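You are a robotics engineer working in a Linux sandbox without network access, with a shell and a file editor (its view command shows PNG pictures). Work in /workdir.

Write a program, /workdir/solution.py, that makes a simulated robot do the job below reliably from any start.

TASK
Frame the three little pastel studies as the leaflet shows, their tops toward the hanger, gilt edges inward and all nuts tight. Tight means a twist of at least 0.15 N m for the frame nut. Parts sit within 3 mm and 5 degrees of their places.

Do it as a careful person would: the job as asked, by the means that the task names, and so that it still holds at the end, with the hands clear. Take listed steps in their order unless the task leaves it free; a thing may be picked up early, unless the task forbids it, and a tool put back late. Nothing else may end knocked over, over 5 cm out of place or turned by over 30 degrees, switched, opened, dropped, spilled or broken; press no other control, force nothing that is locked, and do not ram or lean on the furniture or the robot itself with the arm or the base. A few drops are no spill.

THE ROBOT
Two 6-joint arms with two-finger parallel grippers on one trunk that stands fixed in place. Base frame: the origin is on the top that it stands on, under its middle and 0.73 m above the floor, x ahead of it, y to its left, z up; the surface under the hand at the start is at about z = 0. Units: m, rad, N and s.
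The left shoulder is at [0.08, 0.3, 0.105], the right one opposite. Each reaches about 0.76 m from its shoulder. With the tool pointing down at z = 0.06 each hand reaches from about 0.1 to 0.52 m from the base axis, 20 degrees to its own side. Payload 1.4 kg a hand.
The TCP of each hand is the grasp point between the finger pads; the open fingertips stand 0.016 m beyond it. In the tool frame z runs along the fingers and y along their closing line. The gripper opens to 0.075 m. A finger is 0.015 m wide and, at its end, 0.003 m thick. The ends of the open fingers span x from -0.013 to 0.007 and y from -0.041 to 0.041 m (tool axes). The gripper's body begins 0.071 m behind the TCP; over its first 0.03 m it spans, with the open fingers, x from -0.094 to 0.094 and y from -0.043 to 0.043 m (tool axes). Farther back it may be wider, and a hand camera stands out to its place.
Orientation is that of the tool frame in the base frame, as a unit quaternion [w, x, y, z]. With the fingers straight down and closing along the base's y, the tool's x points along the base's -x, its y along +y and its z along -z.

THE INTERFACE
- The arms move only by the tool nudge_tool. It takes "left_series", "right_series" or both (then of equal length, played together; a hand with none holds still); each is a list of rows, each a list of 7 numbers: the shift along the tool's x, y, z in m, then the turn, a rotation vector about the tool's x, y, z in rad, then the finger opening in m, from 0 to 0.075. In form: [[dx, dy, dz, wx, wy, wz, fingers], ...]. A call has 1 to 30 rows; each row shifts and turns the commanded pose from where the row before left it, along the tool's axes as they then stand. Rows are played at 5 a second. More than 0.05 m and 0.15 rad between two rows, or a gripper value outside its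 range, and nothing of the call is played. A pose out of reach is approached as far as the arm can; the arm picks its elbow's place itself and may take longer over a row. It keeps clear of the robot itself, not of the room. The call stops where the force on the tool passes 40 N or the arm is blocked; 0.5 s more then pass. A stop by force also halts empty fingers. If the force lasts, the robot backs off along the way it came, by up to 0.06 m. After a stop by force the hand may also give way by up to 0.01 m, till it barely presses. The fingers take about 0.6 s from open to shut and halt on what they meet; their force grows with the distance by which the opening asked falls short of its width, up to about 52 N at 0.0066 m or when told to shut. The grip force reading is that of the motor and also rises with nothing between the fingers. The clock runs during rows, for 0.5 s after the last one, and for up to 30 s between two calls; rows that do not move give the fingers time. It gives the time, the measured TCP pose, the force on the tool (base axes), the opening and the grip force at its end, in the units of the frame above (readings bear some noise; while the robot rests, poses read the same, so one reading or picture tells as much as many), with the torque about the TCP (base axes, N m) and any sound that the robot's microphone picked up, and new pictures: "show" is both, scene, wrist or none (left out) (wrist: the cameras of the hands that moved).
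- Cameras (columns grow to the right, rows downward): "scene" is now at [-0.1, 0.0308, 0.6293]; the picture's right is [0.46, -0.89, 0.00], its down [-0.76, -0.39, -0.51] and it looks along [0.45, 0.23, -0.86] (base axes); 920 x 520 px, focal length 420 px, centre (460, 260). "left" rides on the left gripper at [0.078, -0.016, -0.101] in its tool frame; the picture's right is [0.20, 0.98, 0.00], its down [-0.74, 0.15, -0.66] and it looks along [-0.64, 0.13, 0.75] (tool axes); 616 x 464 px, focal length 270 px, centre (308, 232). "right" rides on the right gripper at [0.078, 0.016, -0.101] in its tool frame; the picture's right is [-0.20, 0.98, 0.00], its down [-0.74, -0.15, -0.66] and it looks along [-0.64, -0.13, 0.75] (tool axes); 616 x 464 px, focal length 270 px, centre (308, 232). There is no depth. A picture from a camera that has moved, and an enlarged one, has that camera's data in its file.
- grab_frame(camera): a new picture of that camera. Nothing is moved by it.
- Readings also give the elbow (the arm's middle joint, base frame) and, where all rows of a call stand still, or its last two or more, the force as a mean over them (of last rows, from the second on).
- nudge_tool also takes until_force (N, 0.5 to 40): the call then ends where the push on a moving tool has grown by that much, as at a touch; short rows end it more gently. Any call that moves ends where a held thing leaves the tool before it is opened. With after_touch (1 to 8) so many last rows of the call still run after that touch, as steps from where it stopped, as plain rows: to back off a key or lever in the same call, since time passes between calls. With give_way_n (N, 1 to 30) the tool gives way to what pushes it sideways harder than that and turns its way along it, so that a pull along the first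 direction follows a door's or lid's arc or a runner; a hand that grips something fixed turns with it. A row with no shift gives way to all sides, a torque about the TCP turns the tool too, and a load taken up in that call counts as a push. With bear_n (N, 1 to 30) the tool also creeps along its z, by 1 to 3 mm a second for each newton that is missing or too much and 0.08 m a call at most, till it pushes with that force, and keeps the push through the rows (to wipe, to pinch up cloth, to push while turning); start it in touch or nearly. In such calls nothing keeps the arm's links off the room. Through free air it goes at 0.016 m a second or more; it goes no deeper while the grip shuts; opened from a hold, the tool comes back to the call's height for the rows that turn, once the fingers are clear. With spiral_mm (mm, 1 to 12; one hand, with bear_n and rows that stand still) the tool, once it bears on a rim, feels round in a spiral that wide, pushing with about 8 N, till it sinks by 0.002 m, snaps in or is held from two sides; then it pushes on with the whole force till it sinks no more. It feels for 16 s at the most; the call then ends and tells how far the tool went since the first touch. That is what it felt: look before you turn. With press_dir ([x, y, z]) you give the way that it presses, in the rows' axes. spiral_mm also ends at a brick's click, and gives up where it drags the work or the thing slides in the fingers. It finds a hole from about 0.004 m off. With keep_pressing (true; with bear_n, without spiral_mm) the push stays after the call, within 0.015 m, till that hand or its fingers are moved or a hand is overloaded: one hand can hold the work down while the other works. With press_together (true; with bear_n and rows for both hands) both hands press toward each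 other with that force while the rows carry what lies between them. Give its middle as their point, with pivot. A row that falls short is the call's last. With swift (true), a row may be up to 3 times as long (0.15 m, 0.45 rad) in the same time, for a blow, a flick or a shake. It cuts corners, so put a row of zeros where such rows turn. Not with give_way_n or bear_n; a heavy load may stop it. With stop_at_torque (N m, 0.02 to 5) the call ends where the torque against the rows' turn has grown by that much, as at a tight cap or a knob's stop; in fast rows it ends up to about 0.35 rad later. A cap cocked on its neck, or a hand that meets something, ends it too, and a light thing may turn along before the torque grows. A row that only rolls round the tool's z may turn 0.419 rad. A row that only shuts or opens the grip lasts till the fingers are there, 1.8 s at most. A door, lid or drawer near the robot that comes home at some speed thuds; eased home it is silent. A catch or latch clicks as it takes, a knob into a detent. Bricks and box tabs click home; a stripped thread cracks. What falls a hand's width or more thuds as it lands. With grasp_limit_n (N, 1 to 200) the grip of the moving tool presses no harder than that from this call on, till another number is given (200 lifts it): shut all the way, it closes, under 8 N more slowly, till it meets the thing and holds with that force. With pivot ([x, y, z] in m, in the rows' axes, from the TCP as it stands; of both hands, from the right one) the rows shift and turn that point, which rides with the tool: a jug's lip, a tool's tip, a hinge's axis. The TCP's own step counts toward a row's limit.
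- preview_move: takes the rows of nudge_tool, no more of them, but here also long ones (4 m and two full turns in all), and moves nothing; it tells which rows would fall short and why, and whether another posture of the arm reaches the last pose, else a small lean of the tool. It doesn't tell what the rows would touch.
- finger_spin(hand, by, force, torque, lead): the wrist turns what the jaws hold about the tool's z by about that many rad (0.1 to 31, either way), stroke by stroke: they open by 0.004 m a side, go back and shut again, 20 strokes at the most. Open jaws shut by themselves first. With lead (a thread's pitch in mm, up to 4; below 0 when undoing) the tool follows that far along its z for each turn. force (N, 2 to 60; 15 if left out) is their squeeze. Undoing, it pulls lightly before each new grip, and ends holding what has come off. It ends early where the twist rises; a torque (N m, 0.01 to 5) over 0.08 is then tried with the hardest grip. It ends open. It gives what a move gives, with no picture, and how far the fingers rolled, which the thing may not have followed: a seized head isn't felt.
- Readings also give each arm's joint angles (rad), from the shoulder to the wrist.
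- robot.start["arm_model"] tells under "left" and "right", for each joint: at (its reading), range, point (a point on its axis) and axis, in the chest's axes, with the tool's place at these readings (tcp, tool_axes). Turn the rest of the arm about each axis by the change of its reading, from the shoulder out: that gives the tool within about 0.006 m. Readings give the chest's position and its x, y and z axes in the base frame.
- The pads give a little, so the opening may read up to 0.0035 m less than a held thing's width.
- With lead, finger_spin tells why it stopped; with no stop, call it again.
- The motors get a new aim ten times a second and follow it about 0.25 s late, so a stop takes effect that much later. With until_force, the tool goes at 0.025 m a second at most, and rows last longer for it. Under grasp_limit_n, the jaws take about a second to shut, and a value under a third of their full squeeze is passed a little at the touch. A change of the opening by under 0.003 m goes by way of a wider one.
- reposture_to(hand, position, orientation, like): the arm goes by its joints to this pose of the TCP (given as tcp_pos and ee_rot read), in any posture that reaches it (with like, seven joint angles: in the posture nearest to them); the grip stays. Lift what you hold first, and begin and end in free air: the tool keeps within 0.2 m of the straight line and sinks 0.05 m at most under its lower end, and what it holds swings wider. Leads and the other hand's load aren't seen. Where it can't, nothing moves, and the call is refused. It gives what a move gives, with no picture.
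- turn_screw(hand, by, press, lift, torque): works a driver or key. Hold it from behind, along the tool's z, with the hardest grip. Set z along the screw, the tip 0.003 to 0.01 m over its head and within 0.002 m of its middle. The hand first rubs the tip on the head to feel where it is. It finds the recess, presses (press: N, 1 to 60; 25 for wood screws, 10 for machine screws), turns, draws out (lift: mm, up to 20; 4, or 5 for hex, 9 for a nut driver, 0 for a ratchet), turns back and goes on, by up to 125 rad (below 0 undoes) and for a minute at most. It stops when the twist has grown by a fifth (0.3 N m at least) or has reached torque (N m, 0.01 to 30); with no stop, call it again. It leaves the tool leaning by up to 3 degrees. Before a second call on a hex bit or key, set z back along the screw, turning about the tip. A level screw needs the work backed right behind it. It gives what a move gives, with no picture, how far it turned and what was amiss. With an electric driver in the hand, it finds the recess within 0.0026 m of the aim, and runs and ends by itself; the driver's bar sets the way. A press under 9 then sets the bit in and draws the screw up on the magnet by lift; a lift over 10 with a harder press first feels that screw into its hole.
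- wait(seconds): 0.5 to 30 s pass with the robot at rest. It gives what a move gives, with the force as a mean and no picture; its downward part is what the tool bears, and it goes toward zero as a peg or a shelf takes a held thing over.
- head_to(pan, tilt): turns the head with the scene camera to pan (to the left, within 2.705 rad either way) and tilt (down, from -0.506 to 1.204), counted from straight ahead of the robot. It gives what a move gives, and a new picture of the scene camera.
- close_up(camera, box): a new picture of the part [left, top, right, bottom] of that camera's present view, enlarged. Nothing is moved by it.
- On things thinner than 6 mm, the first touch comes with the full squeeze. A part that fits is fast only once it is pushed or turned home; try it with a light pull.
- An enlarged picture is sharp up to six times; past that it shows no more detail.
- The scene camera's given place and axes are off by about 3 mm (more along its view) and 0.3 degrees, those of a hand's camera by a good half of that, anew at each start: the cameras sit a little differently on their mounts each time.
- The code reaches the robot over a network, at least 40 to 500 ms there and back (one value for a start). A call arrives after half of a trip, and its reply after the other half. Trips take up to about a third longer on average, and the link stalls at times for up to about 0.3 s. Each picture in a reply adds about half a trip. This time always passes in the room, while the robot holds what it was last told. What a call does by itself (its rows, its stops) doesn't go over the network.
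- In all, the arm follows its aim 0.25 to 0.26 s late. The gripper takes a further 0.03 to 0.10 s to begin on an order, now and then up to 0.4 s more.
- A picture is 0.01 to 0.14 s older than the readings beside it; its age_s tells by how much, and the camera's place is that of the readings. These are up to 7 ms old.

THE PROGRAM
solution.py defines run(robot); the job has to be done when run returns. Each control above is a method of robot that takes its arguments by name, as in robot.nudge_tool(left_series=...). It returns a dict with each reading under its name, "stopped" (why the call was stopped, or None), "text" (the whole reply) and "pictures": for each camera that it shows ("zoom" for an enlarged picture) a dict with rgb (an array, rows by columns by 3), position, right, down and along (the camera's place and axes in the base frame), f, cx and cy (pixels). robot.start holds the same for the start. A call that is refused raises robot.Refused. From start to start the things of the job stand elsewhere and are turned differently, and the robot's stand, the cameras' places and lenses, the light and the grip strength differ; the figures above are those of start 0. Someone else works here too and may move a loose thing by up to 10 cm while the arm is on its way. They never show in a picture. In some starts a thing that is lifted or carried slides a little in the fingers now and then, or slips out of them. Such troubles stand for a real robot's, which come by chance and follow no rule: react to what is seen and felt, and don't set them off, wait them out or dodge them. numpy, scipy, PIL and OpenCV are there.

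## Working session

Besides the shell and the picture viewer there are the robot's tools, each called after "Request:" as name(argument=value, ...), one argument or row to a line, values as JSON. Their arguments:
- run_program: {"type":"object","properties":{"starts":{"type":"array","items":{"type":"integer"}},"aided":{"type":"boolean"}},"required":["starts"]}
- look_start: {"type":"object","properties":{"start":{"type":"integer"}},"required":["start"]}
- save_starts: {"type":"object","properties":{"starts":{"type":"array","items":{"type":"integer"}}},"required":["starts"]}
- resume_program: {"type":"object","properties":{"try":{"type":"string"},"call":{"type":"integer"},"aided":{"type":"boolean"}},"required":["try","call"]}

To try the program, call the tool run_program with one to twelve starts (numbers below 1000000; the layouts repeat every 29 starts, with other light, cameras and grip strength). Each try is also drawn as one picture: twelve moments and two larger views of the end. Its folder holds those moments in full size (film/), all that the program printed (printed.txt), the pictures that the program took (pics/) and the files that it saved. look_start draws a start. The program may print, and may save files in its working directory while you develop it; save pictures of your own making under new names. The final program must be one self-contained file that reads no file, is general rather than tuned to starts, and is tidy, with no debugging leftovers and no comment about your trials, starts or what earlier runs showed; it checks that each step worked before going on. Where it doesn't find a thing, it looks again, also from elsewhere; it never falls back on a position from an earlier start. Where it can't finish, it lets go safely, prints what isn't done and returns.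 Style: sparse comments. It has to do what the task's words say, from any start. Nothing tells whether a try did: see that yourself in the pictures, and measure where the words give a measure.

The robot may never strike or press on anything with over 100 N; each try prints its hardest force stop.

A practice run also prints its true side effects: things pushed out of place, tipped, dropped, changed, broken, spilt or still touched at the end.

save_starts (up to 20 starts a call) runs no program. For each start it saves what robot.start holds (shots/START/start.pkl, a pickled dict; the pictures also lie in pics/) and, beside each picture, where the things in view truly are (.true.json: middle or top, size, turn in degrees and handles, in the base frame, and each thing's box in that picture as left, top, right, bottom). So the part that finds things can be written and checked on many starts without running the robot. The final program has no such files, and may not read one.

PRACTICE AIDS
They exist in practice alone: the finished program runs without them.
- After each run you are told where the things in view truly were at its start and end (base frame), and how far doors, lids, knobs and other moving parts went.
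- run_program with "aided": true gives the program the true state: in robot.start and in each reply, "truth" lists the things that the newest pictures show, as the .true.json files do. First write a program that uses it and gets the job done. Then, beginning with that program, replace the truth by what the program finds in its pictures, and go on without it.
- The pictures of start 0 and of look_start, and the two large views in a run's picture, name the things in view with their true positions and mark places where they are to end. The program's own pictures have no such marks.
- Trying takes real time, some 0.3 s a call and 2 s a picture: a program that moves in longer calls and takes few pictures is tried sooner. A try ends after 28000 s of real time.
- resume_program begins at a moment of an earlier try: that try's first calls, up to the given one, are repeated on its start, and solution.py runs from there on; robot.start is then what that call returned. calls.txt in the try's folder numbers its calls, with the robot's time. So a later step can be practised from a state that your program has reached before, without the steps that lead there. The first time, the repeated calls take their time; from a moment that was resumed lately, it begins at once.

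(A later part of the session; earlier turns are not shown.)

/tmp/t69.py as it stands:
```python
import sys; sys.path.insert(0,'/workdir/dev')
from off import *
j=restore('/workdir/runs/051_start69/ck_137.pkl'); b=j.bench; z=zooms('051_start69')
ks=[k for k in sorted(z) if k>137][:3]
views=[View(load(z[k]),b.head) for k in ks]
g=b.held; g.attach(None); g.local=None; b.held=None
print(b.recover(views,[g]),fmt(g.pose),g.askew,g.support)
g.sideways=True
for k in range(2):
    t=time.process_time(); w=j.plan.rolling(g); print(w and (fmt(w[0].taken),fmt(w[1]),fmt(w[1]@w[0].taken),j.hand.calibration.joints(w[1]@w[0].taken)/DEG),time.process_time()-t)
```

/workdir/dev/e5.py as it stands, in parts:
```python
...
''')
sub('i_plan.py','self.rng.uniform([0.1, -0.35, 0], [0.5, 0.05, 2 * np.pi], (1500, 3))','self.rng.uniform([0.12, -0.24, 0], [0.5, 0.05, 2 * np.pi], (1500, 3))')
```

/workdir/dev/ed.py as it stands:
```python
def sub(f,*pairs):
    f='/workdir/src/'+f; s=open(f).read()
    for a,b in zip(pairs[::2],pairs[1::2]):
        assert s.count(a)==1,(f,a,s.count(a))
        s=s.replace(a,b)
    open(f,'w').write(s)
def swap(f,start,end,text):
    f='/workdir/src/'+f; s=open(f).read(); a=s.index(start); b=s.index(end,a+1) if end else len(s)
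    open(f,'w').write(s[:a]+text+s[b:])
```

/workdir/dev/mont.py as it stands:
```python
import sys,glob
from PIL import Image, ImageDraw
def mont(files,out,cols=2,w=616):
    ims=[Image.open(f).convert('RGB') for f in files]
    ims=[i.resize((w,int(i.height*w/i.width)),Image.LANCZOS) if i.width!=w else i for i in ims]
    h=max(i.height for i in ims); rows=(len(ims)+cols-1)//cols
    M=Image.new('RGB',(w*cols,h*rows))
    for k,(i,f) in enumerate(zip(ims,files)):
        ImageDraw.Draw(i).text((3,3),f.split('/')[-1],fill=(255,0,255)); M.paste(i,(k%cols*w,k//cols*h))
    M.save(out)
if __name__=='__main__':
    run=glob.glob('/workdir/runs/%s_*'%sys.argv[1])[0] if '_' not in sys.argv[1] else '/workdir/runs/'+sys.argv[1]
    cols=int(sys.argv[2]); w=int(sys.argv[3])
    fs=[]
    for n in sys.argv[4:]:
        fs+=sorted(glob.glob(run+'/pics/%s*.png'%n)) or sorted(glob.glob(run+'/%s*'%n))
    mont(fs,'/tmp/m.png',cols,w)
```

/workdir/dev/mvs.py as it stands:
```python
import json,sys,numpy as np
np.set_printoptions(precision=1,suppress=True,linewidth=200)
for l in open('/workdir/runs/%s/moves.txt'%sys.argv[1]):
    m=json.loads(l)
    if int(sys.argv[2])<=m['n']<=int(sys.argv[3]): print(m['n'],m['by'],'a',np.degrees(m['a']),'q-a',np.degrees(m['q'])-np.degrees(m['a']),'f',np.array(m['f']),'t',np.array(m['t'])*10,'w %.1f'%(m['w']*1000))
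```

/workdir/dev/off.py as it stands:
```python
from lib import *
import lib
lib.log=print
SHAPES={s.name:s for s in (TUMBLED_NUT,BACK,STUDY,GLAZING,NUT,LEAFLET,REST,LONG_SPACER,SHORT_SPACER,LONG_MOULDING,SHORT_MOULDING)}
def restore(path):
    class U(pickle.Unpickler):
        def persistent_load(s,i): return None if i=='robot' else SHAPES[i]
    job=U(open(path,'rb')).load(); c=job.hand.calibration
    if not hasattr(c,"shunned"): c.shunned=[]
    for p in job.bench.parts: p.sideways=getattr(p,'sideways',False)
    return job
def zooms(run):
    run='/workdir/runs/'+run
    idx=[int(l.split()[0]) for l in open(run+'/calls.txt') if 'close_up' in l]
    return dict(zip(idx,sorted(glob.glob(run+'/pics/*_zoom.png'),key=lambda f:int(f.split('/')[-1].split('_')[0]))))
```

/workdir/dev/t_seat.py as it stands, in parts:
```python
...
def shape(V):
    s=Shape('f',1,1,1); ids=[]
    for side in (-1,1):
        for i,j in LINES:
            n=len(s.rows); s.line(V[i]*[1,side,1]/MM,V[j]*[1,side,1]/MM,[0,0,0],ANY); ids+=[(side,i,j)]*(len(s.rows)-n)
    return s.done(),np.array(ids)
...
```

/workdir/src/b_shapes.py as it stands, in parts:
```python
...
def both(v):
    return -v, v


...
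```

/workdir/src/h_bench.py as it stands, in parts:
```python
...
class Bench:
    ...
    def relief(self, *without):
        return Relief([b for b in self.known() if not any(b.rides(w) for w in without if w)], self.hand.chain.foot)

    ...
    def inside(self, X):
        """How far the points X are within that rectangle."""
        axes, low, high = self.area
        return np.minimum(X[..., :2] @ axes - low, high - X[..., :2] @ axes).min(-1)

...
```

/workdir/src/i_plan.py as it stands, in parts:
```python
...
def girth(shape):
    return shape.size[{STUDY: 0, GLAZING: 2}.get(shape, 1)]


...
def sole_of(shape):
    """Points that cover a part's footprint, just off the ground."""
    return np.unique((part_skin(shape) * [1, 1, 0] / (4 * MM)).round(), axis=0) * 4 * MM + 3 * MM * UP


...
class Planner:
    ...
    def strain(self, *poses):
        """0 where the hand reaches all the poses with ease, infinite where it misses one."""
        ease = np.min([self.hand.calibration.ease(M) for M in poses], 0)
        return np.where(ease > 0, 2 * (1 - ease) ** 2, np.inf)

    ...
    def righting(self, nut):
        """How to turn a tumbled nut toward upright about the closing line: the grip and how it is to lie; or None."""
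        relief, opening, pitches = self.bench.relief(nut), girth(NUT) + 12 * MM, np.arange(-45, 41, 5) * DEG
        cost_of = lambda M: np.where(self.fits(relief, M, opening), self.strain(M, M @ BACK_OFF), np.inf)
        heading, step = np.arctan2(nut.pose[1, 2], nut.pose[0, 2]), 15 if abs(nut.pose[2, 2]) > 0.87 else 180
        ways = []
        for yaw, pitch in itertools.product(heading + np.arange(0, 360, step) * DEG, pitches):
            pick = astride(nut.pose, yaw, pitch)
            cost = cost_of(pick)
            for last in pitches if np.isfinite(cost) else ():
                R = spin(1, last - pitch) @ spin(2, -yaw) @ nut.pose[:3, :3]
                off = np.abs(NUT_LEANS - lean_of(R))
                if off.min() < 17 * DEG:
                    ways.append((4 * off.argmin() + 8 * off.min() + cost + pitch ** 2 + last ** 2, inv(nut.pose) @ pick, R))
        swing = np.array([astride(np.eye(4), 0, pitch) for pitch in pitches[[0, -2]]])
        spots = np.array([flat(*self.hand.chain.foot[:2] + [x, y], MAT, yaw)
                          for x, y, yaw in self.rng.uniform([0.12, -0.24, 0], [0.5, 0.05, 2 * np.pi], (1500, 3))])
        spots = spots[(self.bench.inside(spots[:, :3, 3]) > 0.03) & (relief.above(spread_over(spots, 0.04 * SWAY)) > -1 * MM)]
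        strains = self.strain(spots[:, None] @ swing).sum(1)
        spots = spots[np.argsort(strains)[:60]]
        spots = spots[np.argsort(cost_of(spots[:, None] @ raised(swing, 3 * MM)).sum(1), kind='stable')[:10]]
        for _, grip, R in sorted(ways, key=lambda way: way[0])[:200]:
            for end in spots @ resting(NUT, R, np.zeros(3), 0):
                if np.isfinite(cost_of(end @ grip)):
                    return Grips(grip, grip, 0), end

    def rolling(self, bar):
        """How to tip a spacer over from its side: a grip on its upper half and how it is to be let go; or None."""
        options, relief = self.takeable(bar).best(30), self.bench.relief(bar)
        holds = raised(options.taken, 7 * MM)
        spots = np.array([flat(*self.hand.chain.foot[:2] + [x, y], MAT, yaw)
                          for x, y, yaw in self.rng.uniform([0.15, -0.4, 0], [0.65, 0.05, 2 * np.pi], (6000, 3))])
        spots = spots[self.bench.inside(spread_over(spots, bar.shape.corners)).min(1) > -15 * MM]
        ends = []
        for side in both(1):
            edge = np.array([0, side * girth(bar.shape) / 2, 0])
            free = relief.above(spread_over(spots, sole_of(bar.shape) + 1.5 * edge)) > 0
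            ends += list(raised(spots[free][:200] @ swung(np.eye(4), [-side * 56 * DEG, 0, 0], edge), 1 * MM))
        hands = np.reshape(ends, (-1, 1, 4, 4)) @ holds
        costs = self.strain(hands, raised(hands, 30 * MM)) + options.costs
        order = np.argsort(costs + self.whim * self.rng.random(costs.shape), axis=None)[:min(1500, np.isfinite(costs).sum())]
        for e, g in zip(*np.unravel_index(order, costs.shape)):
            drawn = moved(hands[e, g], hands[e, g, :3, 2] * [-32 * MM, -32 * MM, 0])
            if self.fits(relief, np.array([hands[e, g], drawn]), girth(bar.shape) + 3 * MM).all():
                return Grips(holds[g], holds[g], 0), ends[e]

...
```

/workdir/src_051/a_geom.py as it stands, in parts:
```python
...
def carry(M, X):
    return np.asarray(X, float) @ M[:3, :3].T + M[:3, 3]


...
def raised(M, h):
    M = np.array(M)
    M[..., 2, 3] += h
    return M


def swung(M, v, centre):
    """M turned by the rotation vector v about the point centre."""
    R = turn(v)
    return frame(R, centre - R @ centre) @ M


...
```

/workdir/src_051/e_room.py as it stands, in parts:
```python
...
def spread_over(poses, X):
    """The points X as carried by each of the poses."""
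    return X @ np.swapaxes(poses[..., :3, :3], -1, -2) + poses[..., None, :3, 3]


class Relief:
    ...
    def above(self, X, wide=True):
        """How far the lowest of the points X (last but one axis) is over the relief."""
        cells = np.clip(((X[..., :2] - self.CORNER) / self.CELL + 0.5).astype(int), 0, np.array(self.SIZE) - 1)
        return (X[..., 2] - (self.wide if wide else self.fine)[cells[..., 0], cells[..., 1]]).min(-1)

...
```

```bash
cd /workdir; grep -n "^PLAN\|^TROUBLE\|^grip\|^around\|CHECK\|parked\|RESYNC\|stopped=\|SEATED" runs/053_start69/log.txt | cut -c1-200
```

```text
2:parked [-0.1864  1.0796 -1.4655  0.7622  0.1247  0.1669]
4:PLAN place long spacer 0.45256859662017157 [2.6 -0.0 21.0 | yaw 180.00 lean 165.00] [0.0 68.0 12.0 | yaw 180.00 lean 0.00]
13:around long spacer [-0.7 0.3 -0.9 | -0.04 0.10 0.08]
14:grip long spacer 0.0172 [-0.5 0.3 -0.9 | -0.04 0.10 0.08]
15:TROUBLE the long spacer lies on its side
30:CHECKPOINT 151 trouble t=243 pics 5 cpu 6 wall 31
31:parked [ 0.1213  0.4589 -0.6219  0.4819 -0.2126  0.1298]
35:PLAN right [545.3 289.5 9.0 | yaw 175.87 lean 0.00] [516.1 291.6 37.0 | yaw -4.13 lean 165.00] [524.9 329.4 18.3 | yaw -174.34 lean 56.00] [493.5 349.6 33.9 | yaw -146.52 lean 122.69]
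44:around long spacer [0.2 0.7 -0.8 | -0.01 -0.01 0.02]
45:grip long spacer 0.0169 [0.6 0.1 -0.8 | -0.01 -0.12 -0.10]
53:parked [-0.1041  0.2382 -0.2183  0.1843 -0.2688 -0.3823]
57:CHECKPOINT 185 step t=0 pics 19 cpu 16 wall 101
58:PLAN place long spacer 0.4343621213588542 [-2.6 0.0 21.0 | yaw 0.00 lean 165.00] [0.0 68.0 12.0 | yaw 0.00 lean 0.00]
67:around long spacer [0.3 -0.3 -1.3 | -0.00 0.03 0.17]
68:grip long spacer 0.0172 [0.7 -0.1 -1.3 | -0.03 -0.03 0.28]
69:TROUBLE the long spacer lies on its side
84:CHECKPOINT 194 trouble t=314 pics 21 cpu 17 wall 116
85:parked [-0.1598  0.5866 -0.9486  0.7955 -0.0965 -0.1515]
87:PLAN right [541.5 343.6 9.0 | yaw 4.40 lean 0.00] [513.1 341.4 36.8 | yaw 4.40 lean 170.00] [524.3 301.0 18.3 | yaw 15.87 lean 56.00] [490.7 315.4 33.8 | yaw -145.45 lean 123.41]
96:around long spacer [0.6 0.5 1.8 | 0.17 -0.17 -0.16]
97:grip long spacer 0.0169 [-0.1 0.8 -0.5 | 0.10 -0.01 -0.11]
105:parked [-0.168   0.2164 -0.056   0.1012 -0.2708  0.0126]
109:CHECKPOINT 224 step t=0 pics 32 cpu 23 wall 172
110:parked [-0.1769  0.3299 -0.37    0.4736 -0.2162 -0.1105]
```

```bash
cd /workdir; sed -n 35,57p runs/053_start69/log.txt | cut -c1-170; python3 dev/mvs.py 053_start69 166 182 | cut -c1-170;  python3 dev/mvs.py 053_start69 206 222 | cut -c1-170; ls runs/053_start69/pics | grep png | tr '\n' ' '
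```

```text
PLAN right [545.3 289.5 9.0 | yaw 175.87 lean 0.00] [516.1 291.6 37.0 | yaw -4.13 lean 165.00] [524.9 329.4 18.3 | yaw -174.34 lean 56.00] [493.5 349.6 33.9 | yaw -146.52
 fit#163 look reach 23 bbac:0.96/106 lspa:1.00/11 lspa:0.91/78 hhil:0.84/71 bbir:0.86/52 ppea:0.86/13 ggla:0.85/11 rres:0.97/29
      hand moved [-0.6 0.1 1.0 | 0.00 -0.05 -0.08] sd [0.2 0.1 0.2 | 0.11 0.09 0.05] [507.4 294.8 73.7 | yaw -3.96 lean 165.02]
 fit#163 look reach 8 bbac:0.98/282 lspa:1.00/78 lspa:0.80/188 hhil:0.87/150 bbir:0.87/131 ppea:0.87/90 ggla:0.96/43 nnut:1.00/33 nnut:1.00/10 rres:0.97/29
      hand moved [-0.1 -0.0 0.0 | 0.03 -0.03 0.02] sd [0.2 0.1 0.3 | 0.11 0.09 0.05] [507.3 294.7 73.7 | yaw -3.71 lean 164.99]
      long spacer moved [-2.6 0.2 0.0 | -0.00 -0.00 0.04] sd [0.3 0.1 0.0 | 0.00 0.00 0.06] [542.7 289.7 9.0 | yaw 175.91 lean 0.00]
 fit#163 refit reach 16 lspa:0.80/188
      long spacer moved [-0.1 0.0 0.0 | -0.00 -0.00 -0.00] sd [0.3 0.1 0.0 | 0.00 0.00 0.05] [542.6 289.7 9.0 | yaw 175.90 lean 0.00]
polish long spacer 0.80/1.03 -> 0.80/1.03 [-0.1 0.0 0.0 | -0.00 -0.00 -0.00]
around long spacer [0.2 0.7 -0.8 | -0.01 -0.01 0.02]
grip long spacer 0.0169 [0.6 0.1 -0.8 | -0.01 -0.12 -0.10]
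 fit#170 look reach 24 bbac:0.96/103 lspa:0.96/37 hhil:0.88/55 bbir:0.76/37 ggla:0.69/15 rres:0.94/30
      hand moved [0.7 0.4 -2.1 | -0.21 0.01 0.24] sd [0.3 0.1 0.2 | 0.12 0.07 0.06] [514.7 292.3 34.1 | yaw -5.59 lean 164.87]
 fit#170 look reach 7 bbac:0.97/276 lspa:1.00/64 lspa:0.83/88 hhil:0.89/134 bbir:0.82/115 ppea:0.86/82 ggla:0.89/48 nnut:1.00/33 nnut:1.00/8 rres:0.94/30
      hand moved [-0.8 1.2 1.9 | 0.29 0.09 -0.13] sd [0.3 0.1 0.3 | 0.11 0.08 0.06] [513.9 293.5 35.9 | yaw -3.61 lean 164.98]
      long spacer moved [0.5 2.3 -0.0 | -0.03 -0.02 -0.26] sd [0.4 0.2 0.2 | 0.10 0.10 0.10] [543.2 292.0 9.0 | yaw 175.65 lean 0.04]
 fit#173 look reach 20 bbac:0.98/80 lspa:0.96/13 hhil:0.81/46 bbir:0.79/42 ggla:0.80/23 nnut:0.84/11 rres:0.92/22
      hand moved [0.3 -2.3 1.2 | 0.11 0.02 -0.08] sd [0.8 0.7 0.5 | 0.11 0.08 0.14] [492.7 348.1 48.3 | yaw -146.31 lean 123.63]
parked [-0.1041  0.2382 -0.2183  0.1843 -0.2688 -0.3823]
 fit#185 strays reach 4 bbac:0.98/524 lspa:1.00/147 lmou:0.99/433 lmou:0.97/475 smou:0.93/214 smou:0.89/145 sspa:1.00/72 sspa:1.00/70 hhil:0.86/149 bbir:0.87/148 ppea:0.8
 fit#185 refit reach 5 lspa:0.86/189
      long spacer moved [-0.2 -0.2 -0.0 | -0.00 -0.00 -0.00] sd [0.6 0.1 0.0 | 0.00 0.00 0.05] [540.3 342.7 9.0 | yaw 4.06 lean 0.00]
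CHECKPOINT 185 step t=0 pics 19 cpu 16 wall 101
166 settle/reach_for a [ 0.6 39.  72.7 53.7 87.7 -0.6] q-a [-0.3 -0.5  0.2  0.1 -0.2 -0.4] f [-10.9   0.2  -1.8] t [ 0.7 -0.9 -0.1] w 38.3
167 settle/reach_for a [ 0.7 39.1 72.4 53.9 87.8 -0.5] q-a [-0.4 -0.4  0.1  0.1 -0.2 -0.4] f [-3.3  0.8 -0.6] t [ 0.2 -0.1 -0.3] w 38.3
168 grip/take a [ 0.7 39.1 72.4 53.9 87.8 -0.5] q-a [-0.3 -0.4  0.1 -0.1 -0.2 -0.4] f [-0.5  0.6 -0.9] t [-0.2 -0.1 -0.6] w 16.9
171 go/put_back a [ 0.7 38.8 70.3 56.2 87.8 -0.6] q-a [-0.3 -0.2  0.8 -0.4 -0.1 -0.4] f [ 7.8  0.2 -0.2] t [-0.1  0.4  0. ] w 16.9
172 travel/put_back a [-24.6  48.7  69.4  63.2  31.4  -8.6] q-a [-0.2 -0.5  0.3  0.   0.7  0.1] f [0.1 0.  0.7] t [ 0.3  0.6 -0.3] w 16.9
174 settle/put_back a [-24.9  49.3  69.6  62.7  31.3  -9. ] q-a [-0.  -0.5  0.2  0.2  0.8  0.1] f [-2.9 -2.9  0.5] t [-0.1  1.   0.6] w 16.9
175 settle/put_back a [-24.9  49.8  69.7  62.2  30.8  -9.1] q-a [-0.  -0.  -0.3  0.9  1.1  0.1] f [-1.4 -1.9 -0.5] t [0.  0.5 0.2] w 16.9
176 settle/put_back a [-24.9  49.8  70.2  61.5  30.5  -9.1] q-a [-0.  -0.  -0.6  0.8  0.9  0. ] f [1.3 0.9 0.6] t [-0.3  0.8 -0.1] w 16.9
177 settle/put_back a [-24.9  49.8  70.6  61.   30.4  -9.1] q-a [ 0.  -0.1 -0.6  0.8  1.   0.1] f [ 0.9  0.3 -0.6] t [0.5 0.9 0.1] w 16.9
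178 settle/put_back a [-24.9  50.   70.9  60.5  30.4  -9.1] q-a [-0.  -0.1 -1.   1.3  1.  -0.2] f [-1.4 -1.1  0.5] t [0.2 0.7 0.1] w 16.9
179 grip/let_go a [-24.9  50.   70.9  60.5  30.4  -9.1] q-a [-0.   0.  -1.   1.3  0.7 -0.1] f [-1.7 -1.2 -0.4] t [0.2 0.3 0.1] w 27.1
180 go/let_go a [-28.2  52.2  67.   67.6  30.4 -15.3] q-a [-0.1 -0.2 -0.2  0.5  0.2  0. ] f [-5.9 -5.5 -0.1] t [ 0.9 -0.5  0.2] w 27.1
181 regroup/set_upright a [-28.3  50.1  63.   73.7  30.6 -15.3] q-a [-0.1  0.8 -0.6  0.5  0.1 -0.1] f [5.2 4.  0. ] t [ 0.1 -0.2  0. ] w 27.1
182 regroup/set_upright a [-57.  18.  72.  72.  90.   0.] q-a [-0.1  0.2 -0.2  0.2 -0.3 -0.4] f [1.3 2.1 0.8] t [ 0.  -0.1 -0.3] w 27.1
206 settle/reach_for a [-5.6 44.9 62.1 63.  88.4  1.5] q-a [-0.  -0.1 -0.8  0.6  0.2 -0.3] f [11.2  1.2  2.1] t [-0.1  1.9 -0.2] w 38.3
207 grip/take a [-5.6 44.9 62.1 63.  88.4  1.5] q-a [-0.1 -0.  -0.4  0.3  0.1 -0.3] f [2.1 0.6 0.5] t [-0.2  0.  -0.1] w 16.9
210 go/put_back a [-5.6 44.8 59.9 65.4 88.4  1.4] q-a [-0.1 -0.1  0.2 -0.1  0.1 -0.3] f [10.2  1.5  1.2] t [0.4 0.7 0.2] w 16.9
211 travel/put_back a [-21.3  39.3  86.4  43.7  32.9   8.3] q-a [-0.1 -0.3 -0.4  0.7  0.8 -0.2] f [-0.3  0.6  0.2] t [0.4 0.8 0.3] w 16.9
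213 settle/put_back a [-21.5  39.7  86.9  43.   32.8   8.1] q-a [-0.1 -0.1 -0.9  1.3  0.9 -0.3] f [ 0.1 -0.2  0.7] t [0.1 0.8 0.1] w 16.9
214 settle/put_back a [-21.4  39.9  87.6  41.8  32.3   8.3] q-a [-0.2 -0.3 -0.3  0.8  0.9 -0.5] f [3.8 1.5 0.2] t [0.4 2.3 0.7] w 16.9
215 settle/put_back a [-21.3  40.2  87.7  41.5  32.1   8.5] q-a [-0.2 -0.4 -0.1  0.4  0.8 -0.4] f [0.2 0.7 1.1] t [0.4 0.5 0. ] w 16.9
216 settle/put_back a [-21.3  40.6  87.6  41.3  32.1   8.5] q-a [-0.2 -0.2 -0.1  0.6  0.7 -0.5] f [-1.6 -0.2  0.5] t [0.3 0.3 0.2] w 16.9
217 settle/put_back a [-21.3  40.7  87.7  40.9  32.1   8.5] q-a [-0.3 -0.1 -0.3  0.9  0.6 -0.5] f [-3.  -1.4  0.4] t [-0.2  0.9 -0.1] w 16.9
218 grip/let_go a [-21.3  40.7  87.7  40.9  32.1   8.5] q-a [-0.2 -0.  -0.5  1.   0.5 -0.4] f [-1.4 -0.6  0.5] t [ 0.1  0.1 -0.1] w 27.1
219 go/let_go a [-24.7  41.6  85.7  47.2  31.5   2.3] q-a [-0.  -0.3 -0.2  0.3  0.5  0. ] f [-2.1 -2.8 -0.3] t [0.5 0.1 0.1] w 27.1
220 regroup/set_upright a [-24.7  38.9  82.4  53.1  32.    2.3] q-a [-0.1  0.7 -0.3  0.3 -0.1 -0.1] f [ 0.4 -0.2 -3. ] t [-0.1 -0.6  0. ] w 27.1
221 regroup/set_upright a [-57.  18.  72.  72.  90.   0.] q-a [-0.2  0.2 -0.1  0.1 -0.3  0. ] f [0.5 0.8 0.1] t [ 0.1 -0.2  0.2] w 27.1
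167_zoom.png 168_zoom.png 169_zoom.png 172_left.png 173_zoom.png 184_zoom.png 185_zoom.png 186_zoom.png 187_zoom.png 188_zoom.png 189_zoom.png 192_left.png 193_zoom.png 199_left.png 200_zoom.png 204_left.png 215_zoom.png 216_zoom.png 217_zoom.png 219_left.png 220_zoom.png 231_zoom.png 232_zoom.png 233_zoom.png 236_left.png 237_zoom.png 242_left.png 243_zoom.png 246_left.png 257_zoom.png 258_zoom.png 259_zoom.png 
```

```bash
cd /workdir; python3 dev/mont.py 053_start69 3 620 199 204 216 242 246 258
```

```text
(no output)
```

View /tmp/m.png

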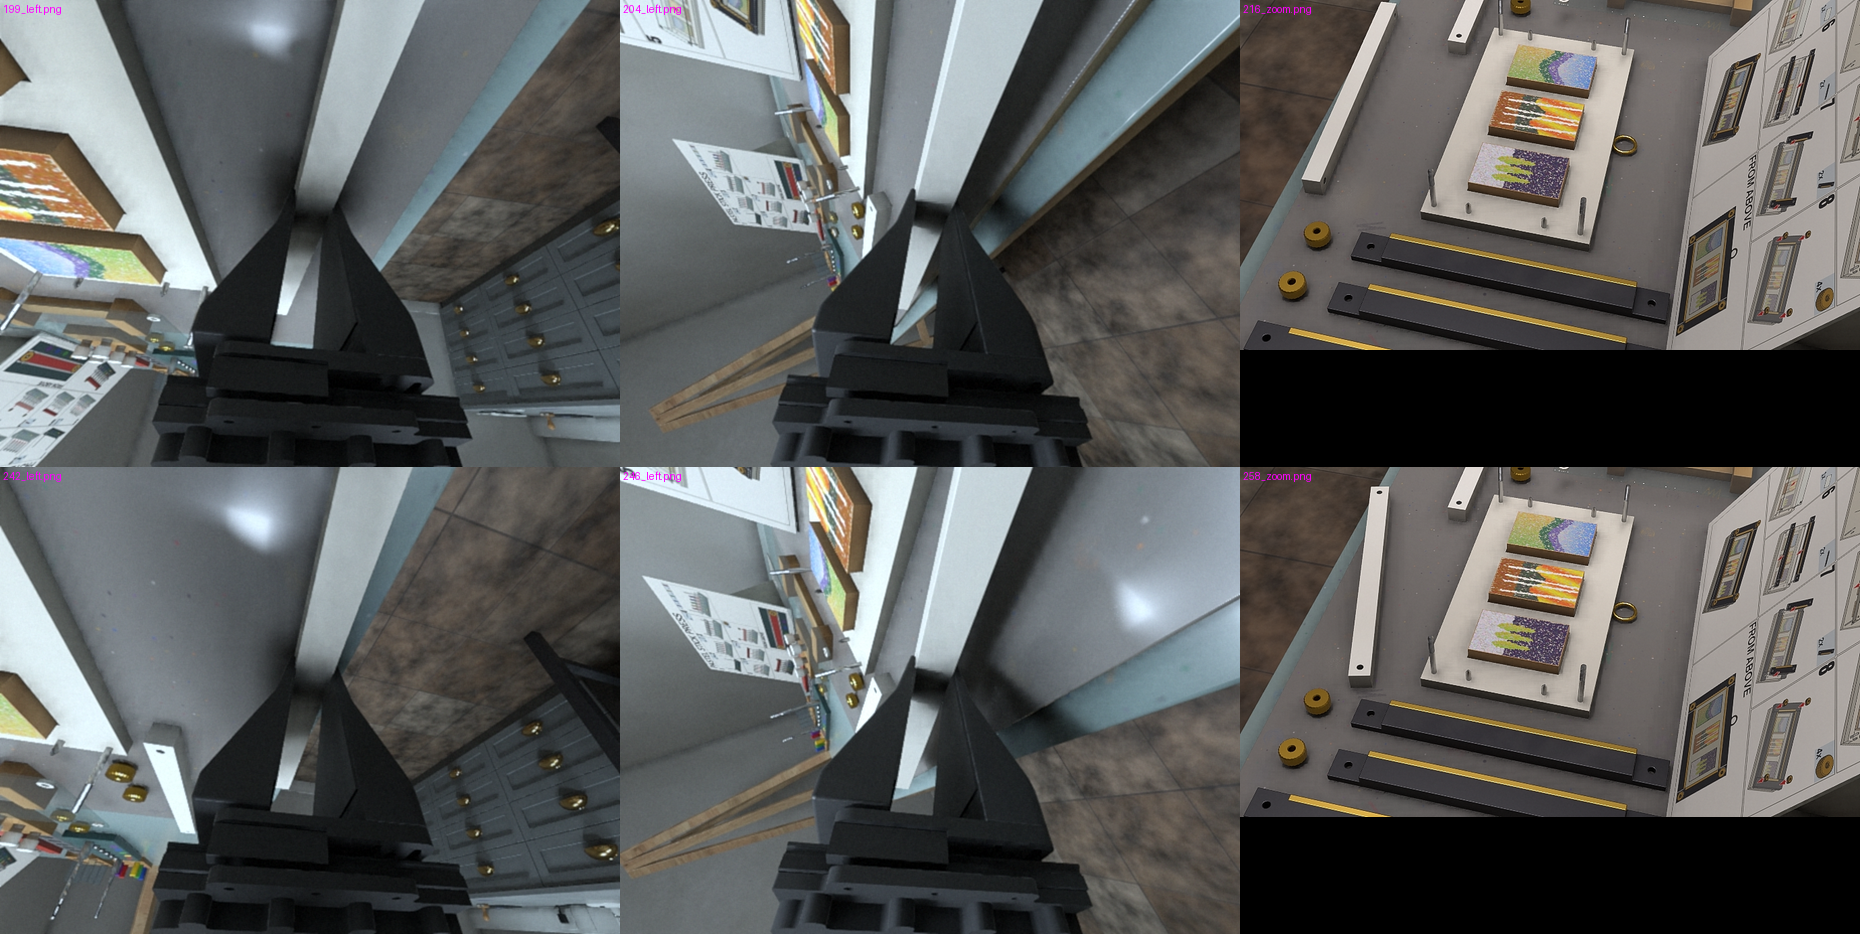

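```bash
cd /workdir/dev; python3 - <<'E'
from ed import *
swap('i_plan.py',"        spots = spots[self.bench.inside(spread_over(spots, bar.shape.corners))","        order = np.argsort(costs + self.whim * self.rng.random(costs.shape), axis=None)[:min(1500",'''        ends, rolls = [], []
        for side, roll in itertools.product(both(1), (62, 54)):
            edge = np.array([0, side * girth(bar.shape) / 2, 0])
            soles = spread_over(spots, np.vstack([sole_of(bar.shape), sole_of(bar.shape) + 2.5 * edge]))
            free = spots[(relief.above(soles) > 0) & (self.bench.inside(soles).min(1) > -10 * MM)][:100]
            ends += list(raised(free @ swung(np.eye(4), [-side * roll * DEG, 0, 0], edge), 1 * MM))
            rolls += [[roll]] * len(free)
        hands = np.reshape(ends, (-1, 1, 4, 4)) @ holds
        costs = self.strain(hands, raised(hands, 30 * MM)) + options.costs - np.reshape(rolls, (-1, 1)) / 8
''')
E
cd ..; python3 /tmp/t69.py
```

```text
[] [535.4 282.1 23.5 | yaw 174.67 lean 10.58] True 0.9825214815213043
('[15.1 -0.0 27.8 | yaw 180.00 lean 170.00]', '[536.5 286.9 18.8 | yaw -174.80 lean 62.00]', '[519.3 309.9 31.9 | yaw -158.23 lean 117.54]', array([-19.6392,  59.9801,  55.2944,  70.33  ,  26.2607,  -9.0454])) 1.0319521830000005
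('[15.1 -0.0 27.8 | yaw 180.00 lean 170.00]', '[543.1 276.6 18.8 | yaw -168.50 lean 62.00]', '[523.5 297.7 31.9 | yaw -151.93 lean 117.54]', array([-18.639 ,  50.8228,  72.7867,  48.0167,  26.4766,   6.7135])) 0.75366073
```

Request:
resume_program(
  try="049_start46",
  call=634,
  aided=true,
)

```text
start 46: the program ran to its end; ended at 1055 s after 97 calls; force stops 0; side effects: none; picture: runs/054_start46/film.png
truly, at the start (base frame, m): frame back middle [0.498, 0.145, 0.039], turned 180.0 degrees; little hill study middle [0.385, 0.299, 0.017], turned 180.0 degrees; little birch study middle [0.541, 0.298, 0.017], turned 180.0 degrees; little pear study middle [0.463, 0.298, 0.017], turned 180.0 degrees; long spacer middle [0.729, 0.314, 0.018], turned 180.0 degrees; short spacer middle [0.206, 0.077, 0.018], turned -90.0 degrees; long moulding middle [0.318, 0.142, 0.016], turned -90.0 degrees; short moulding middle [0.206, 0.247, 0.016], turned -90.0 degrees; long spacer middle [0.728, 0.266, 0.018], turned 180.0 degrees; short spacer middle [0.151, 0.077, 0.018], turned -90.0 degrees; long moulding middle [0.262, 0.142, 0.016], turned -90.0 degrees; short moulding middle [0.151, 0.247, 0.016], turned -90.0 degrees; glazing sheet middle [0.748, 0.04, 0.036], turned -90.0 degrees; frame nut middle [0.743, 0.215, 0.016], turned 180.0 degrees; frame nut middle [0.683, 0.216, 0.016], turned 180.0 degrees; frame nut middle [0.319, 0.317, 0.016], turned 180.0 degrees
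truly, at the end (base frame, m): frame back middle [0.38, 0.181, 0.039], turned -146.0 degrees; little hill study middle [0.435, 0.231, 0.026], turned -146.0 degrees; little birch study middle [0.373, 0.19, 0.026], turned -147.0 degrees; little pear study middle [0.311, 0.15, 0.026], turned -146.0 degrees; long spacer middle [0.336, 0.248, 0.03], turned -146.0 degrees; short spacer middle [0.478, 0.261, 0.03], turned -56.0 degrees; long moulding middle [0.336, 0.248, 0.049], turned -147.0 degrees; short moulding middle [0.269, 0.122, 0.049], turned -56.0 degrees; long spacer middle [0.411, 0.134, 0.03], turned -147.0 degrees; short spacer middle [0.269, 0.122, 0.03], turned -57.0 degrees; long moulding middle [0.412, 0.134, 0.049], turned 34.0 degrees; short moulding middle [0.478, 0.26, 0.049], turned 124.0 degrees; glazing sheet middle [0.374, 0.192, 0.041], turned -146.0 degrees; frame nut middle [0.743, 0.215, 0.016], turned 180.0 degrees; frame nut middle [0.683, 0.216, 0.016], turned 180.0 degrees; frame nut middle [0.232, 0.179, 0.068], turned 139.0 degrees
```

```bash
cd /workdir; grep -n "^PLAN\|^TROUBLE\|^grip\|^around\|CHECK\|parked\|RESYNC\|stopped=\|SEATED" runs/054_start46/log.txt | cut -c1-200
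```

```text
2:parked [ 0.3428  0.5742 -1.0535  0.512   0.2038 -0.0522]
608:PLAN right [318.4 353.4 22.4 | yaw 95.18 lean 180.00] [314.3 359.6 27.8 | yaw -57.26 lean 135.00] [195.9 119.4 21.4 | yaw -178.77 lean 95.00] [193.5 115.4 29.3 | yaw -121.24 lean 140.00]
614:around nut [1.0 0.4 1.3 | -0.09 -0.37 -0.07]
615:grip nut 0.0224 [0.6 -0.5 1.0 | -0.10 -0.05 0.00]
623:parked [ 0.216  -0.1283  0.0444  0.1736  0.5261 -0.4047]
1229:CHECKPOINT 665 step t=0 pics 11 cpu 42 wall 1538
1230:PLAN right [198.4 116.0 20.3 | yaw 58.51 lean 90.00] [204.5 126.0 32.1 | yaw -121.49 lean 160.00] [233.8 62.9 15.4 | yaw 51.40 lean 55.00] [235.5 65.1 31.8 | yaw -128.60 lean 165.00]
1236:around nut [0.7 -0.8 1.8 | -0.01 0.02 0.03]
1237:grip nut 0.0208 [0.6 -0.4 0.9 | -0.14 -0.10 0.15]
1245:   #681 nudge_tool stopped= None the left forearm leant on something, up to 6 N
1246:parked [ 0.4012 -0.0004 -0.3298  0.1918  0.5659 -0.2833]
1854:CHECKPOINT 693 step t=0 pics 19 cpu 65 wall 1635
1855:PLAN place nut 0.0 [0.0 0.0 21.5 | yaw 0.00 lean 180.00] [-125.0 68.0 47.0 | yaw -60.00 lean 0.00]
1861:around nut [0.3 0.9 0.8 | -0.07 -0.07 0.01]
1862:grip nut 0.0216 [-0.6 0.6 0.0 | -0.02 -0.03 -0.11]
1921:SEATED? nut [[0.1, -0.4, 4.3]] 0.93 42
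1923:CHECKPOINT 729 step t=0 pics 35 cpu 70 wall 1743
1924:parked [ 0.5566  0.1743 -0.7031  0.7335  0.4281 -0.124 ]
```

```bash
cd /workdir; python3 dev/mvs.py 054_start46 674 690 | cut -c1-170; grep -h "leant\|rammed\|touch" runs/0[45]*/log.txt | cut -c1-150 | sed 's/#[0-9]* //' | sort | uniq -c | sort -rn | head; grep -c "leant" runs/05*/log.txt | grep -v ":0"; python3 - <<'E'
import sys; sys.path.insert(0,'/workdir/dev')
from off import *
j=restore('/workdir/runs/054_start46/ck_693.pkl'); b=j.bench
print(carry(b.leaflet.pose,LEAFLET.corners).round(3))
E
```

```text
676 go/put_back a [ 48.2  -7.8 130.1  54.4  73.2 -73. ] q-a [ 0.   0.   0.4  0.  -0.1 -0.3] f [ 2.9 -0.2 -1.7] t [-0.2  0.4 -0.5] w 20.8
677 travel/put_back a [ 67.6  19.3 104.7  66.5 104.  -61.5] q-a [-0.1 -0.7  0.2  0.  -0.5 -0.2] f [-0.2  0.1  1.1] t [0.1 0.2 0. ] w 20.8
679 settle/put_back a [ 67.6  20.1 105.5  64.5 104.4 -61.8] q-a [ 0.1 -0.6  0.2  0.2 -0.2 -0.1] f [0.2 0.4 0.9] t [-0.1  0.6  0.5] w 20.8
680 settle/put_back a [ 67.6  20.5 105.6  63.9 104.5 -61.8] q-a [ 0.  -1.   0.1  0.1 -0.3 -0.2] f [ 0.7 -1.3  1.2] t [0.3 0.3 0.4] w 20.8
681 settle/put_back a [ 67.6  21.1 105.9  63.5 104.6 -61.7] q-a [ 0.1 -0.7 -0.1  0.5 -0.2 -0.1] f [-1.1  1.5  0.2] t [0.4 0.6 0.3] w 20.8
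682 settle/put_back a [ 67.6  21.3 106.3  62.9 104.6 -61.7] q-a [ 0.1 -0.9 -0.5  0.8 -0.2 -0.1] f [ 0.1 -0.1  2.2] t [-0.6  0.8  0.3] w 20.8
683 settle/put_back a [ 67.6  21.5 106.8  62.2 104.6 -61.7] q-a [ 0.2 -1.1 -0.9  1.2 -0.1  0. ] f [-0.4 -0.1  4.9] t [0.2 1.1 0. ] w 20.8
684 settle/put_back a [ 67.5  21.7 107.2  61.8 104.5 -61.8] q-a [ 0.3 -1.4 -0.9  1.3  0.7  0. ] f [ 0.1 -2.6  6.7] t [-0.1  1.2  0. ] w 20.8
685 settle/put_back a [ 67.4  21.9 107.3  61.6 104.  -61.8] q-a [ 0.3 -1.5 -1.1  1.8  1.  -0. ] f [-2.4  1.   4.2] t [-1.2 -0.8  0.4] w 20.8
686 grip/let_go a [ 67.4  21.9 107.3  61.6 104.  -61.8] q-a [ 0.4 -0.8 -0.7  1.3  1.  -0.1] f [-0.4 -3.   4.1] t [0.1 0.8 0.3] w 30.8
687 go/let_go a [ 68.7  21.1 102.   68.6 104.1 -60.6] q-a [ 0.1 -0.2  0.4 -0.3  0.3 -0.1] f [ 0.6  2.  -1.1] t [-0.2 -0.6 -0.4] w 30.8
688 regroup/set_upright a [ 68.8  18.9  97.3  75.5 104.4 -60.7] q-a [-0.1  0.   0.5 -0.2 -0.  -0.2] f [ 0.4  0.8 -1. ] t [-0.3 -0.5  0.2] w 30.8
690 regroup/set_upright a [-57.  18.  72.  72.  90.   0.] q-a [ 0.4 -0.  -0.3  0.2  0.6 -0.3] f [-1.   0.4  0.7] t [0.1 0.4 0.3] w 30.8
      3   File "/workdir/src/j_job.py", line 204, in touch_down
      3     top = self.touch_down(slot, place, 5 * MM * (inv(bench.back.pose) @ hand.pose)[:3, 1], 8 * MM, 1.5 * MM)
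      2     top = self.touch_down(slot, place, shift, 3 * MM, (0.8 if slot.shape is NUT else 0.6) * MM)
      1   File "/workdir/src/j_job.py", line 240, in touch_down
      1   File "/workdir/src/j_job.py", line 214, in touch_down
      1    nudge_tool stopped= None the left forearm leant on something, up to 6 N
runs/054_start46/log.txt:1
[[ 0.238  0.005  0.011]
 [ 0.238 -0.147  0.011]
 [ 0.238 -0.147  0.274]
 [ 0.658  0.006  0.011]
 [ 0.658 -0.146  0.011]
 [ 0.658 -0.146  0.274]]
```

```bash
cd /workdir; sed -i 's/self.rng.uniform(\[0.12, -0.24, 0\], \[0.5, 0.05/self.rng.uniform([0.14, -0.19, 0], [0.5, 0.05/' src/i_plan.py; for r in 59 60 71 73 74 79; do echo == $r; grep -n -B1 "^TROUBLE" <(grep "^PLAN\|^TROUBLE\|^CHECKPOINT.*trouble" runs/051_start$r/log.txt) | cut -c1-170; done
```

```text
== 59
3-PLAN place birch 0.5314394768788204 [-0.5 0.0 22.1 | yaw -90.00 lean 177.00] [-0.1 0.1 12.7 | yaw 0.00 lean 4.72]
4:TROUBLE the birch is not where it was
== 60
== 71
19-PLAN place long moulding 1.3983627698001502 [-17.6 0.0 19.7 | yaw 180.00 lean 155.00] [0.0 -68.0 33.0 | yaw 0.00 lean 0.00]
20:TROUBLE no free way
--
22-PLAN place long moulding 1.398029768028691 [-17.6 0.0 19.7 | yaw 180.00 lean 155.00] [0.0 -68.0 33.0 | yaw 0.00 lean 0.00]
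23:TROUBLE the long moulding does not go on
--
27-PLAN place short moulding 0.16000000000000003 [-1.7 0.0 20.8 | yaw 0.00 lean 170.00] [-125.0 0.0 33.0 | yaw -90.00 lean 0.00]
28:TROUBLE the short moulding is not where it was
== 73
15-PLAN place long spacer 0.5201351700812997 [15.9 -0.0 21.0 | yaw 180.00 lean 165.00] [0.0 -68.0 12.0 | yaw 180.00 lean 0.00]
16:TROUBLE the arm stopped: stopped in row 20 (left hand): the held thing left the tool; the commanded pose is now the measured one
--
21-PLAN place short spacer 1.4012131614157326 [17.6 -0.0 20.9 | yaw 180.00 lean 155.00] [125.0 0.0 12.0 | yaw 90.00 lean 0.00]
22:TROUBLE the short spacer is not where it was
--
33-PLAN shift [507.8 176.2 9.0 | yaw 44.81 lean 0.00] [293.4 170.2 9.0 | yaw 4.50 lean 0.00] short moulding [-124.8 0.2 33.0 | yaw -90.27 lean 0.00] [-0.9 0.0 20.5 | yaw 
34:TROUBLE the arm stopped: out of reach
== 74
3-PLAN place birch 0.8040561548544287 [-1.0 0.0 22.6 | yaw -90.00 lean 174.00] [-0.1 0.1 12.7 | yaw 0.00 lean 4.72]
4:TROUBLE the arm stopped: stopped in row 1 (left hand): the held thing left the tool; the commanded pose is now the measured one
--
16-PLAN place short spacer 1.646429626407038 [18.3 -0.0 20.7 | yaw 180.00 lean 150.00] [125.0 0.0 12.0 | yaw 90.00 lean 0.00]
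17:TROUBLE the short spacer is not where it was
--
20-PLAN place glazing 1.04 [-0.2 76.0 5.4 | yaw 162.77 lean 119.50] [0.0 -0.2 34.7 | yaw 0.00 lean 4.00]
21:TROUBLE lost sight of the glazing in the hand
--
27-PLAN shift [527.2 188.9 9.0 | yaw 44.56 lean 0.01] [400.4 199.6 9.0 | yaw 36.58 lean 0.01] long moulding [0.8 67.7 33.0 | yaw -179.83 lean 0.00] [62.1 -0.0 20.5 | yaw 
28:TROUBLE the arm stopped: out of reach
--
41-PLAN shift [396.6 205.4 9.1 | yaw 24.77 lean 0.07] [324.9 204.7 9.1 | yaw 33.87 lean 0.07] long moulding [0.8 67.7 33.0 | yaw -179.83 lean 0.00] [61.2 -0.0 20.0 | yaw 
42:TROUBLE the arm stopped: out of reach
== 79
```

```bash
cd /workdir; f=runs/051_start71/log.txt; n=$(grep -n "TROUBLE no free way" $f | cut -d: -f1); sed -n "$((n-14)),$((n+3))p" $f | cut -c1-200; n=$(grep -n "TROUBLE the long moulding does not" $f | cut -d: -f1); m=$(grep -n "^PLAN place long moulding 1.398029" $f | cut -d: -f1); sed -n "$m,${n}p" $f | grep -v "^ fit\|moved" | cut -c1-220 | head -60
```

```text
 fit#470 refit reach 6 ggla:0.61/110
      glazing moved [-0.1 -0.1 -3.5 | -2.20 -0.78 0.18] sd [0.4 0.2 0.5 | 0.12 0.10 0.07] [514.6 166.7 43.7 | yaw 40.31 lean 2.09]
      guess [9.1, 9.5, 0.0, 0.4] 0.61 110
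 fit#470 refit reach 6 ggla:0.61/110
      glazing moved [-0.1 -0.1 -3.5 | 1.30 2.19 0.09] sd [0.4 0.2 0.5 | 0.12 0.10 0.07] [514.6 166.7 43.7 | yaw 40.31 lean 2.09]
      guess [9.2, 9.4, 0.1, 0.3] 0.61 110
 fit#470 refit reach 6 ggla:0.51/111
      glazing moved [0.1 -0.2 -3.5 | -0.39 0.76 0.05] sd [0.5 0.2 0.5 | 0.15 0.13 0.07] [514.8 166.5 46.5 | yaw 40.23 lean 0.85]
      guess [9.1, 9.6, 5.5, 5.9] 0.51 111
SEATED? glazing [[0.1, 0.0, 0.3], [-0.1, 0.0, 0.4], [0.1, 0.3, 0.1], [-0.1, 0.3, 0.2]] 0.84 111
  truth [('lazing sheet', [0.514, 0.168, 0.041], -140.0, 0)]
CHECKPOINT 470 step t=0 pics 202 cpu 121 wall 1536
 fit#471 strays reach 4 bbac:0.98/133 lspa:0.93/84 lspa:0.93/85 lmou:0.98/215 lmou:0.98/225 smou:0.90/137 smou:0.92/132 sspa:1.00/58 sspa:1.00/48 hhil:0.79/54 bbir:0.92/57 ppea:1.00/51 ggla:0.76/56 nn
PLAN place long moulding 1.3983627698001502 [-17.6 0.0 19.7 | yaw 180.00 lean 155.00] [0.0 -68.0 33.0 | yaw 0.00 lean 0.00]
TROUBLE no free way
ce(slot, part, grip, place)
           ~~~~~~~~~~^^^^^^^^^^^^^^^^^^^^^^^^^
  File "/workdir/src/j_job.py", line 352, in place
PLAN place long moulding 1.398029768028691 [-17.6 0.0 19.7 | yaw 180.00 lean 155.00] [0.0 -68.0 33.0 | yaw 0.00 lean 0.00]
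around long moulding [-0.5 -0.1 -0.2 | -0.04 -0.29 0.21]
grip long moulding 0.0276 [-1.1 -0.4 -1.0 | 0.03 0.11 0.05]
slip? [0.2 -0.3 -1.1 | 0.14 0.12 0.19] 0.8122405430423214 0.8206402664188592 3.842187058327549
lined up [[0.9, 0.2, 0.3], [0.7, 0.3, -0.1]]
lined up [[0.1, -0.6, 3.0], [0.4, -0.9, 3.6]]
   read [[2.0, 0.3, -4.8], [1.8, 0.5, -1.1]]
   read [[2.4, 0.8, -7.2], [1.8, 1.4, -1.0]]
slip? [0.2 -0.3 -1.2 | 0.19 0.25 0.24] 0.8475029817739866 0.8596725214204683 5.398960852485225
   seen [[1.7, -0.1, -7.1], [1.8, -0.4, -0.7]]
  truth [('ong moulding', [0.338, 0.139, 0.016], -89.0, 0), ('ong moulding', [0.56, 0.114, 0.072], 40.0, 2)]
lined up [[-0.8, -0.8, -1.9], [-1.0, -0.5, -3.3]]
   read [[1.2, -0.0, -0.7], [1.8, -0.7, -0.1]]
   seen [[1.2, 0.2, -0.9], [1.6, -0.3, -0.0]]
  truth [('ong moulding', [0.338, 0.139, 0.016], -89.0, 0), ('ong moulding', [0.56, 0.115, 0.075], 40.0, 1)]
lined up [[0.1, 0.6, -3.2], [-0.1, 1.0, -3.8]]
   read [[0.5, -0.1, -2.2], [0.4, -0.1, -1.7]]
   read [[0.1, -0.1, -4.3], [0.4, -0.4, -3.1]]
   seen [[0.8, 0.8, -3.3], [0.6, 1.0, -1.6]]
  truth [('ong moulding', [0.338, 0.139, 0.016], -89.0, 0), ('ong moulding', [0.559, 0.116, 0.073], 40.0, 1)]
lined up [[-0.5, -1.1, 0.7], [0.3, -2.0, 1.0]]
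lined up [[-1.0, -1.4, -1.2], [-0.9, -1.4, -2.6]]
   read [[1.3, -0.7, 0.6], [0.9, -0.2, 0.1]]
   seen [[1.1, -0.1, 1.4], [1.1, -0.1, 0.7]]
  truth [('ong moulding', [0.338, 0.139, 0.016], -89.0, 0), ('ong moulding', [0.561, 0.115, 0.076], 40.0, 1)]
lined up [[0.6, 1.8, -1.1], [-0.2, 2.8, -1.5]]
lined up [[-0.4, -0.8, -0.6], [-0.7, -0.4, -0.9]]
   read [[-0.7, -0.4, -0.8], [-0.8, -0.3, -0.1]]
   seen [[-1.0, -1.5, 0.3], [-0.8, -1.7, 0.4]]
  truth [('ong moulding', [0.338, 0.139, 0.016], -89.0, 0), ('ong moulding', [0.557, 0.113, 0.076], 40.0, 2)]
lined up [[-1.3, -0.4, -2.7], [-1.6, 0.0, -3.4]]
   read [[-0.2, 0.3, -1.3], [-0.1, 0.2, -0.8]]
   seen [[-0.6, -0.1, -0.1], [0.1, -0.9, 0.3]]
  truth [('ong moulding', [0.338, 0.139, 0.016], -89.0, 0), ('ong moulding', [0.558, 0.114, 0.076], 40.0, 2)]
lined up [[0.1, 0.2, 0.4], [-0.3, 0.8, 0.0]]
lined up [[0.0, -0.1, 0.8], [0.6, -0.9, 2.0]]
   read [[1.3, -2.1, -1.0], [1.0, -1.7, -0.7]]
slip? [-0.5 -0.6 -2.1 | 0.15 -0.03 0.22] 0.8414792823421471 0.8788068087579037 4.501253839908774
   seen [[0.9, -2.1, -0.3], [0.7, -1.8, 0.2]]
  truth [('ong moulding', [0.338, 0.139, 0.016], -89.0, 0), ('ong moulding', [0.559, 0.112, 0.076], 40.0, 1)]
lined up [[-1.3, -1.2, -0.9], [0.2, -3.0, -2.0]]
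lined up [[-0.7, -0.5, 0.7], [-0.5, -0.7, 0.8]]
lined up [[1.5, 0.3, 3.4], [1.8, -0.0, 4.2]]
   read [[1.9, 0.0, -4.2], [2.4, -0.6, -1.6]]
   read [[3.0, 1.2, -4.7], [2.8, 1.4, -1.5]]
   seen [[2.5, 0.7, -4.0], [2.6, 0.5, -0.3]]
  truth [('ong moulding', [0.338, 0.139, 0.016], -89.0, 0), ('ong moulding', [0.56, 0.115, 0.074], 40.0, 2)]
TROUBLE the long moulding does not go on
```

```bash
cd /workdir; f=runs/051_start74/log.txt; n=$(grep -n "TROUBLE lost sight of the glazing" $f | cut -d: -f1); m=$(grep -n "^PLAN place glazing 1.04" $f | head -1| cut -d: -f1); sed -n "$m,${n}p" $f | grep -v "hand moved\|back moved" | cut -c1-230 | tail -32
```

```text
PLAN place glazing 1.04 [-0.2 76.0 5.4 | yaw 162.77 lean 119.50] [0.0 -0.2 34.7 | yaw 0.00 lean 4.00]
 fit#435 look reach 30 ggla:1.00/15 rres:0.98/46
 fit#435 look reach 8 ggla:1.00/43 nnut:1.00/16 rres:0.98/65
      glazing moved [-0.6 -0.4 -0.0 | -0.00 -0.00 0.30] sd [0.5 0.4 0.0 | 0.00 0.00 0.25] [777.1 40.4 35.0 | yaw 90.18 lean 0.00]
around glazing [-0.3 -1.3 -1.3 | 0.07 -0.23 0.29]
scooped [-0.4 0.5 -6.5 | 0.18 0.57 -0.04]
  truth [('lazing sheet', [0.776, 0.036, 0.04], -90.0, 8)]
grip glazing 0.0024 [7.1 1.1 33.3 | -0.37 17.75 0.07]
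 fit#451 look reach 19 bbac:0.93/47 lspa:1.00/61 lspa:1.00/51 hhil:0.45/9 bbir:0.97/47 ppea:0.94/44 rres:0.92/16
 fit#451 look reach 10 bbac:0.91/159 lspa:1.00/196 lspa:0.97/101 sspa:1.00/65 sspa:1.00/70 hhil:0.79/60 bbir:0.93/125 ppea:0.93/115 ggla:0.50/144 nnut:1.00/32 nnut:1.00/30 rres:0.96/57
      glazing moved [0.6 1.2 2.5 | 0.16 -0.37 -0.21] sd [1.4 0.5 1.3 | 0.17 0.15 0.16] [528.6 186.9 88.2 | yaw 44.91 lean 4.68]
 fit#453 look reach 19 bbac:0.93/46 lspa:1.00/61 lspa:1.00/51 hhil:0.42/9 bbir:0.98/47 ppea:0.94/44 rres:0.93/16
 fit#453 look reach 6 bbac:0.92/191 lspa:1.00/193 lspa:0.98/126 lmou:1.00/24 sspa:0.99/80 sspa:1.00/67 hhil:0.79/60 bbir:0.92/125 ppea:0.95/114 ggla:0.48/127 nnut:1.00/29 nnut:1.00/28 nnut:1.00/27 rres:0.95/69
      glazing moved [-0.0 -0.0 -0.0 | -0.02 0.04 0.02] sd [0.3 0.3 0.3 | 0.14 0.11 0.13] [528.6 186.8 88.1 | yaw 44.93 lean 4.71]
 fit#453 refit reach 20 ggla:0.48/127
      glazing moved [-0.1 -0.0 0.0 | -0.05 0.03 0.01] sd [1.1 0.3 1.0 | 0.14 0.11 0.07] [528.4 186.8 88.2 | yaw 44.92 lean 4.68]
slip? [0.1 -0.0 -0.1 | 0.03 -0.01 -0.05] 0.48498836292229247 0.4821456953818825 1.8519029486547758
TROUBLE lost sight of the glazing in the hand
```

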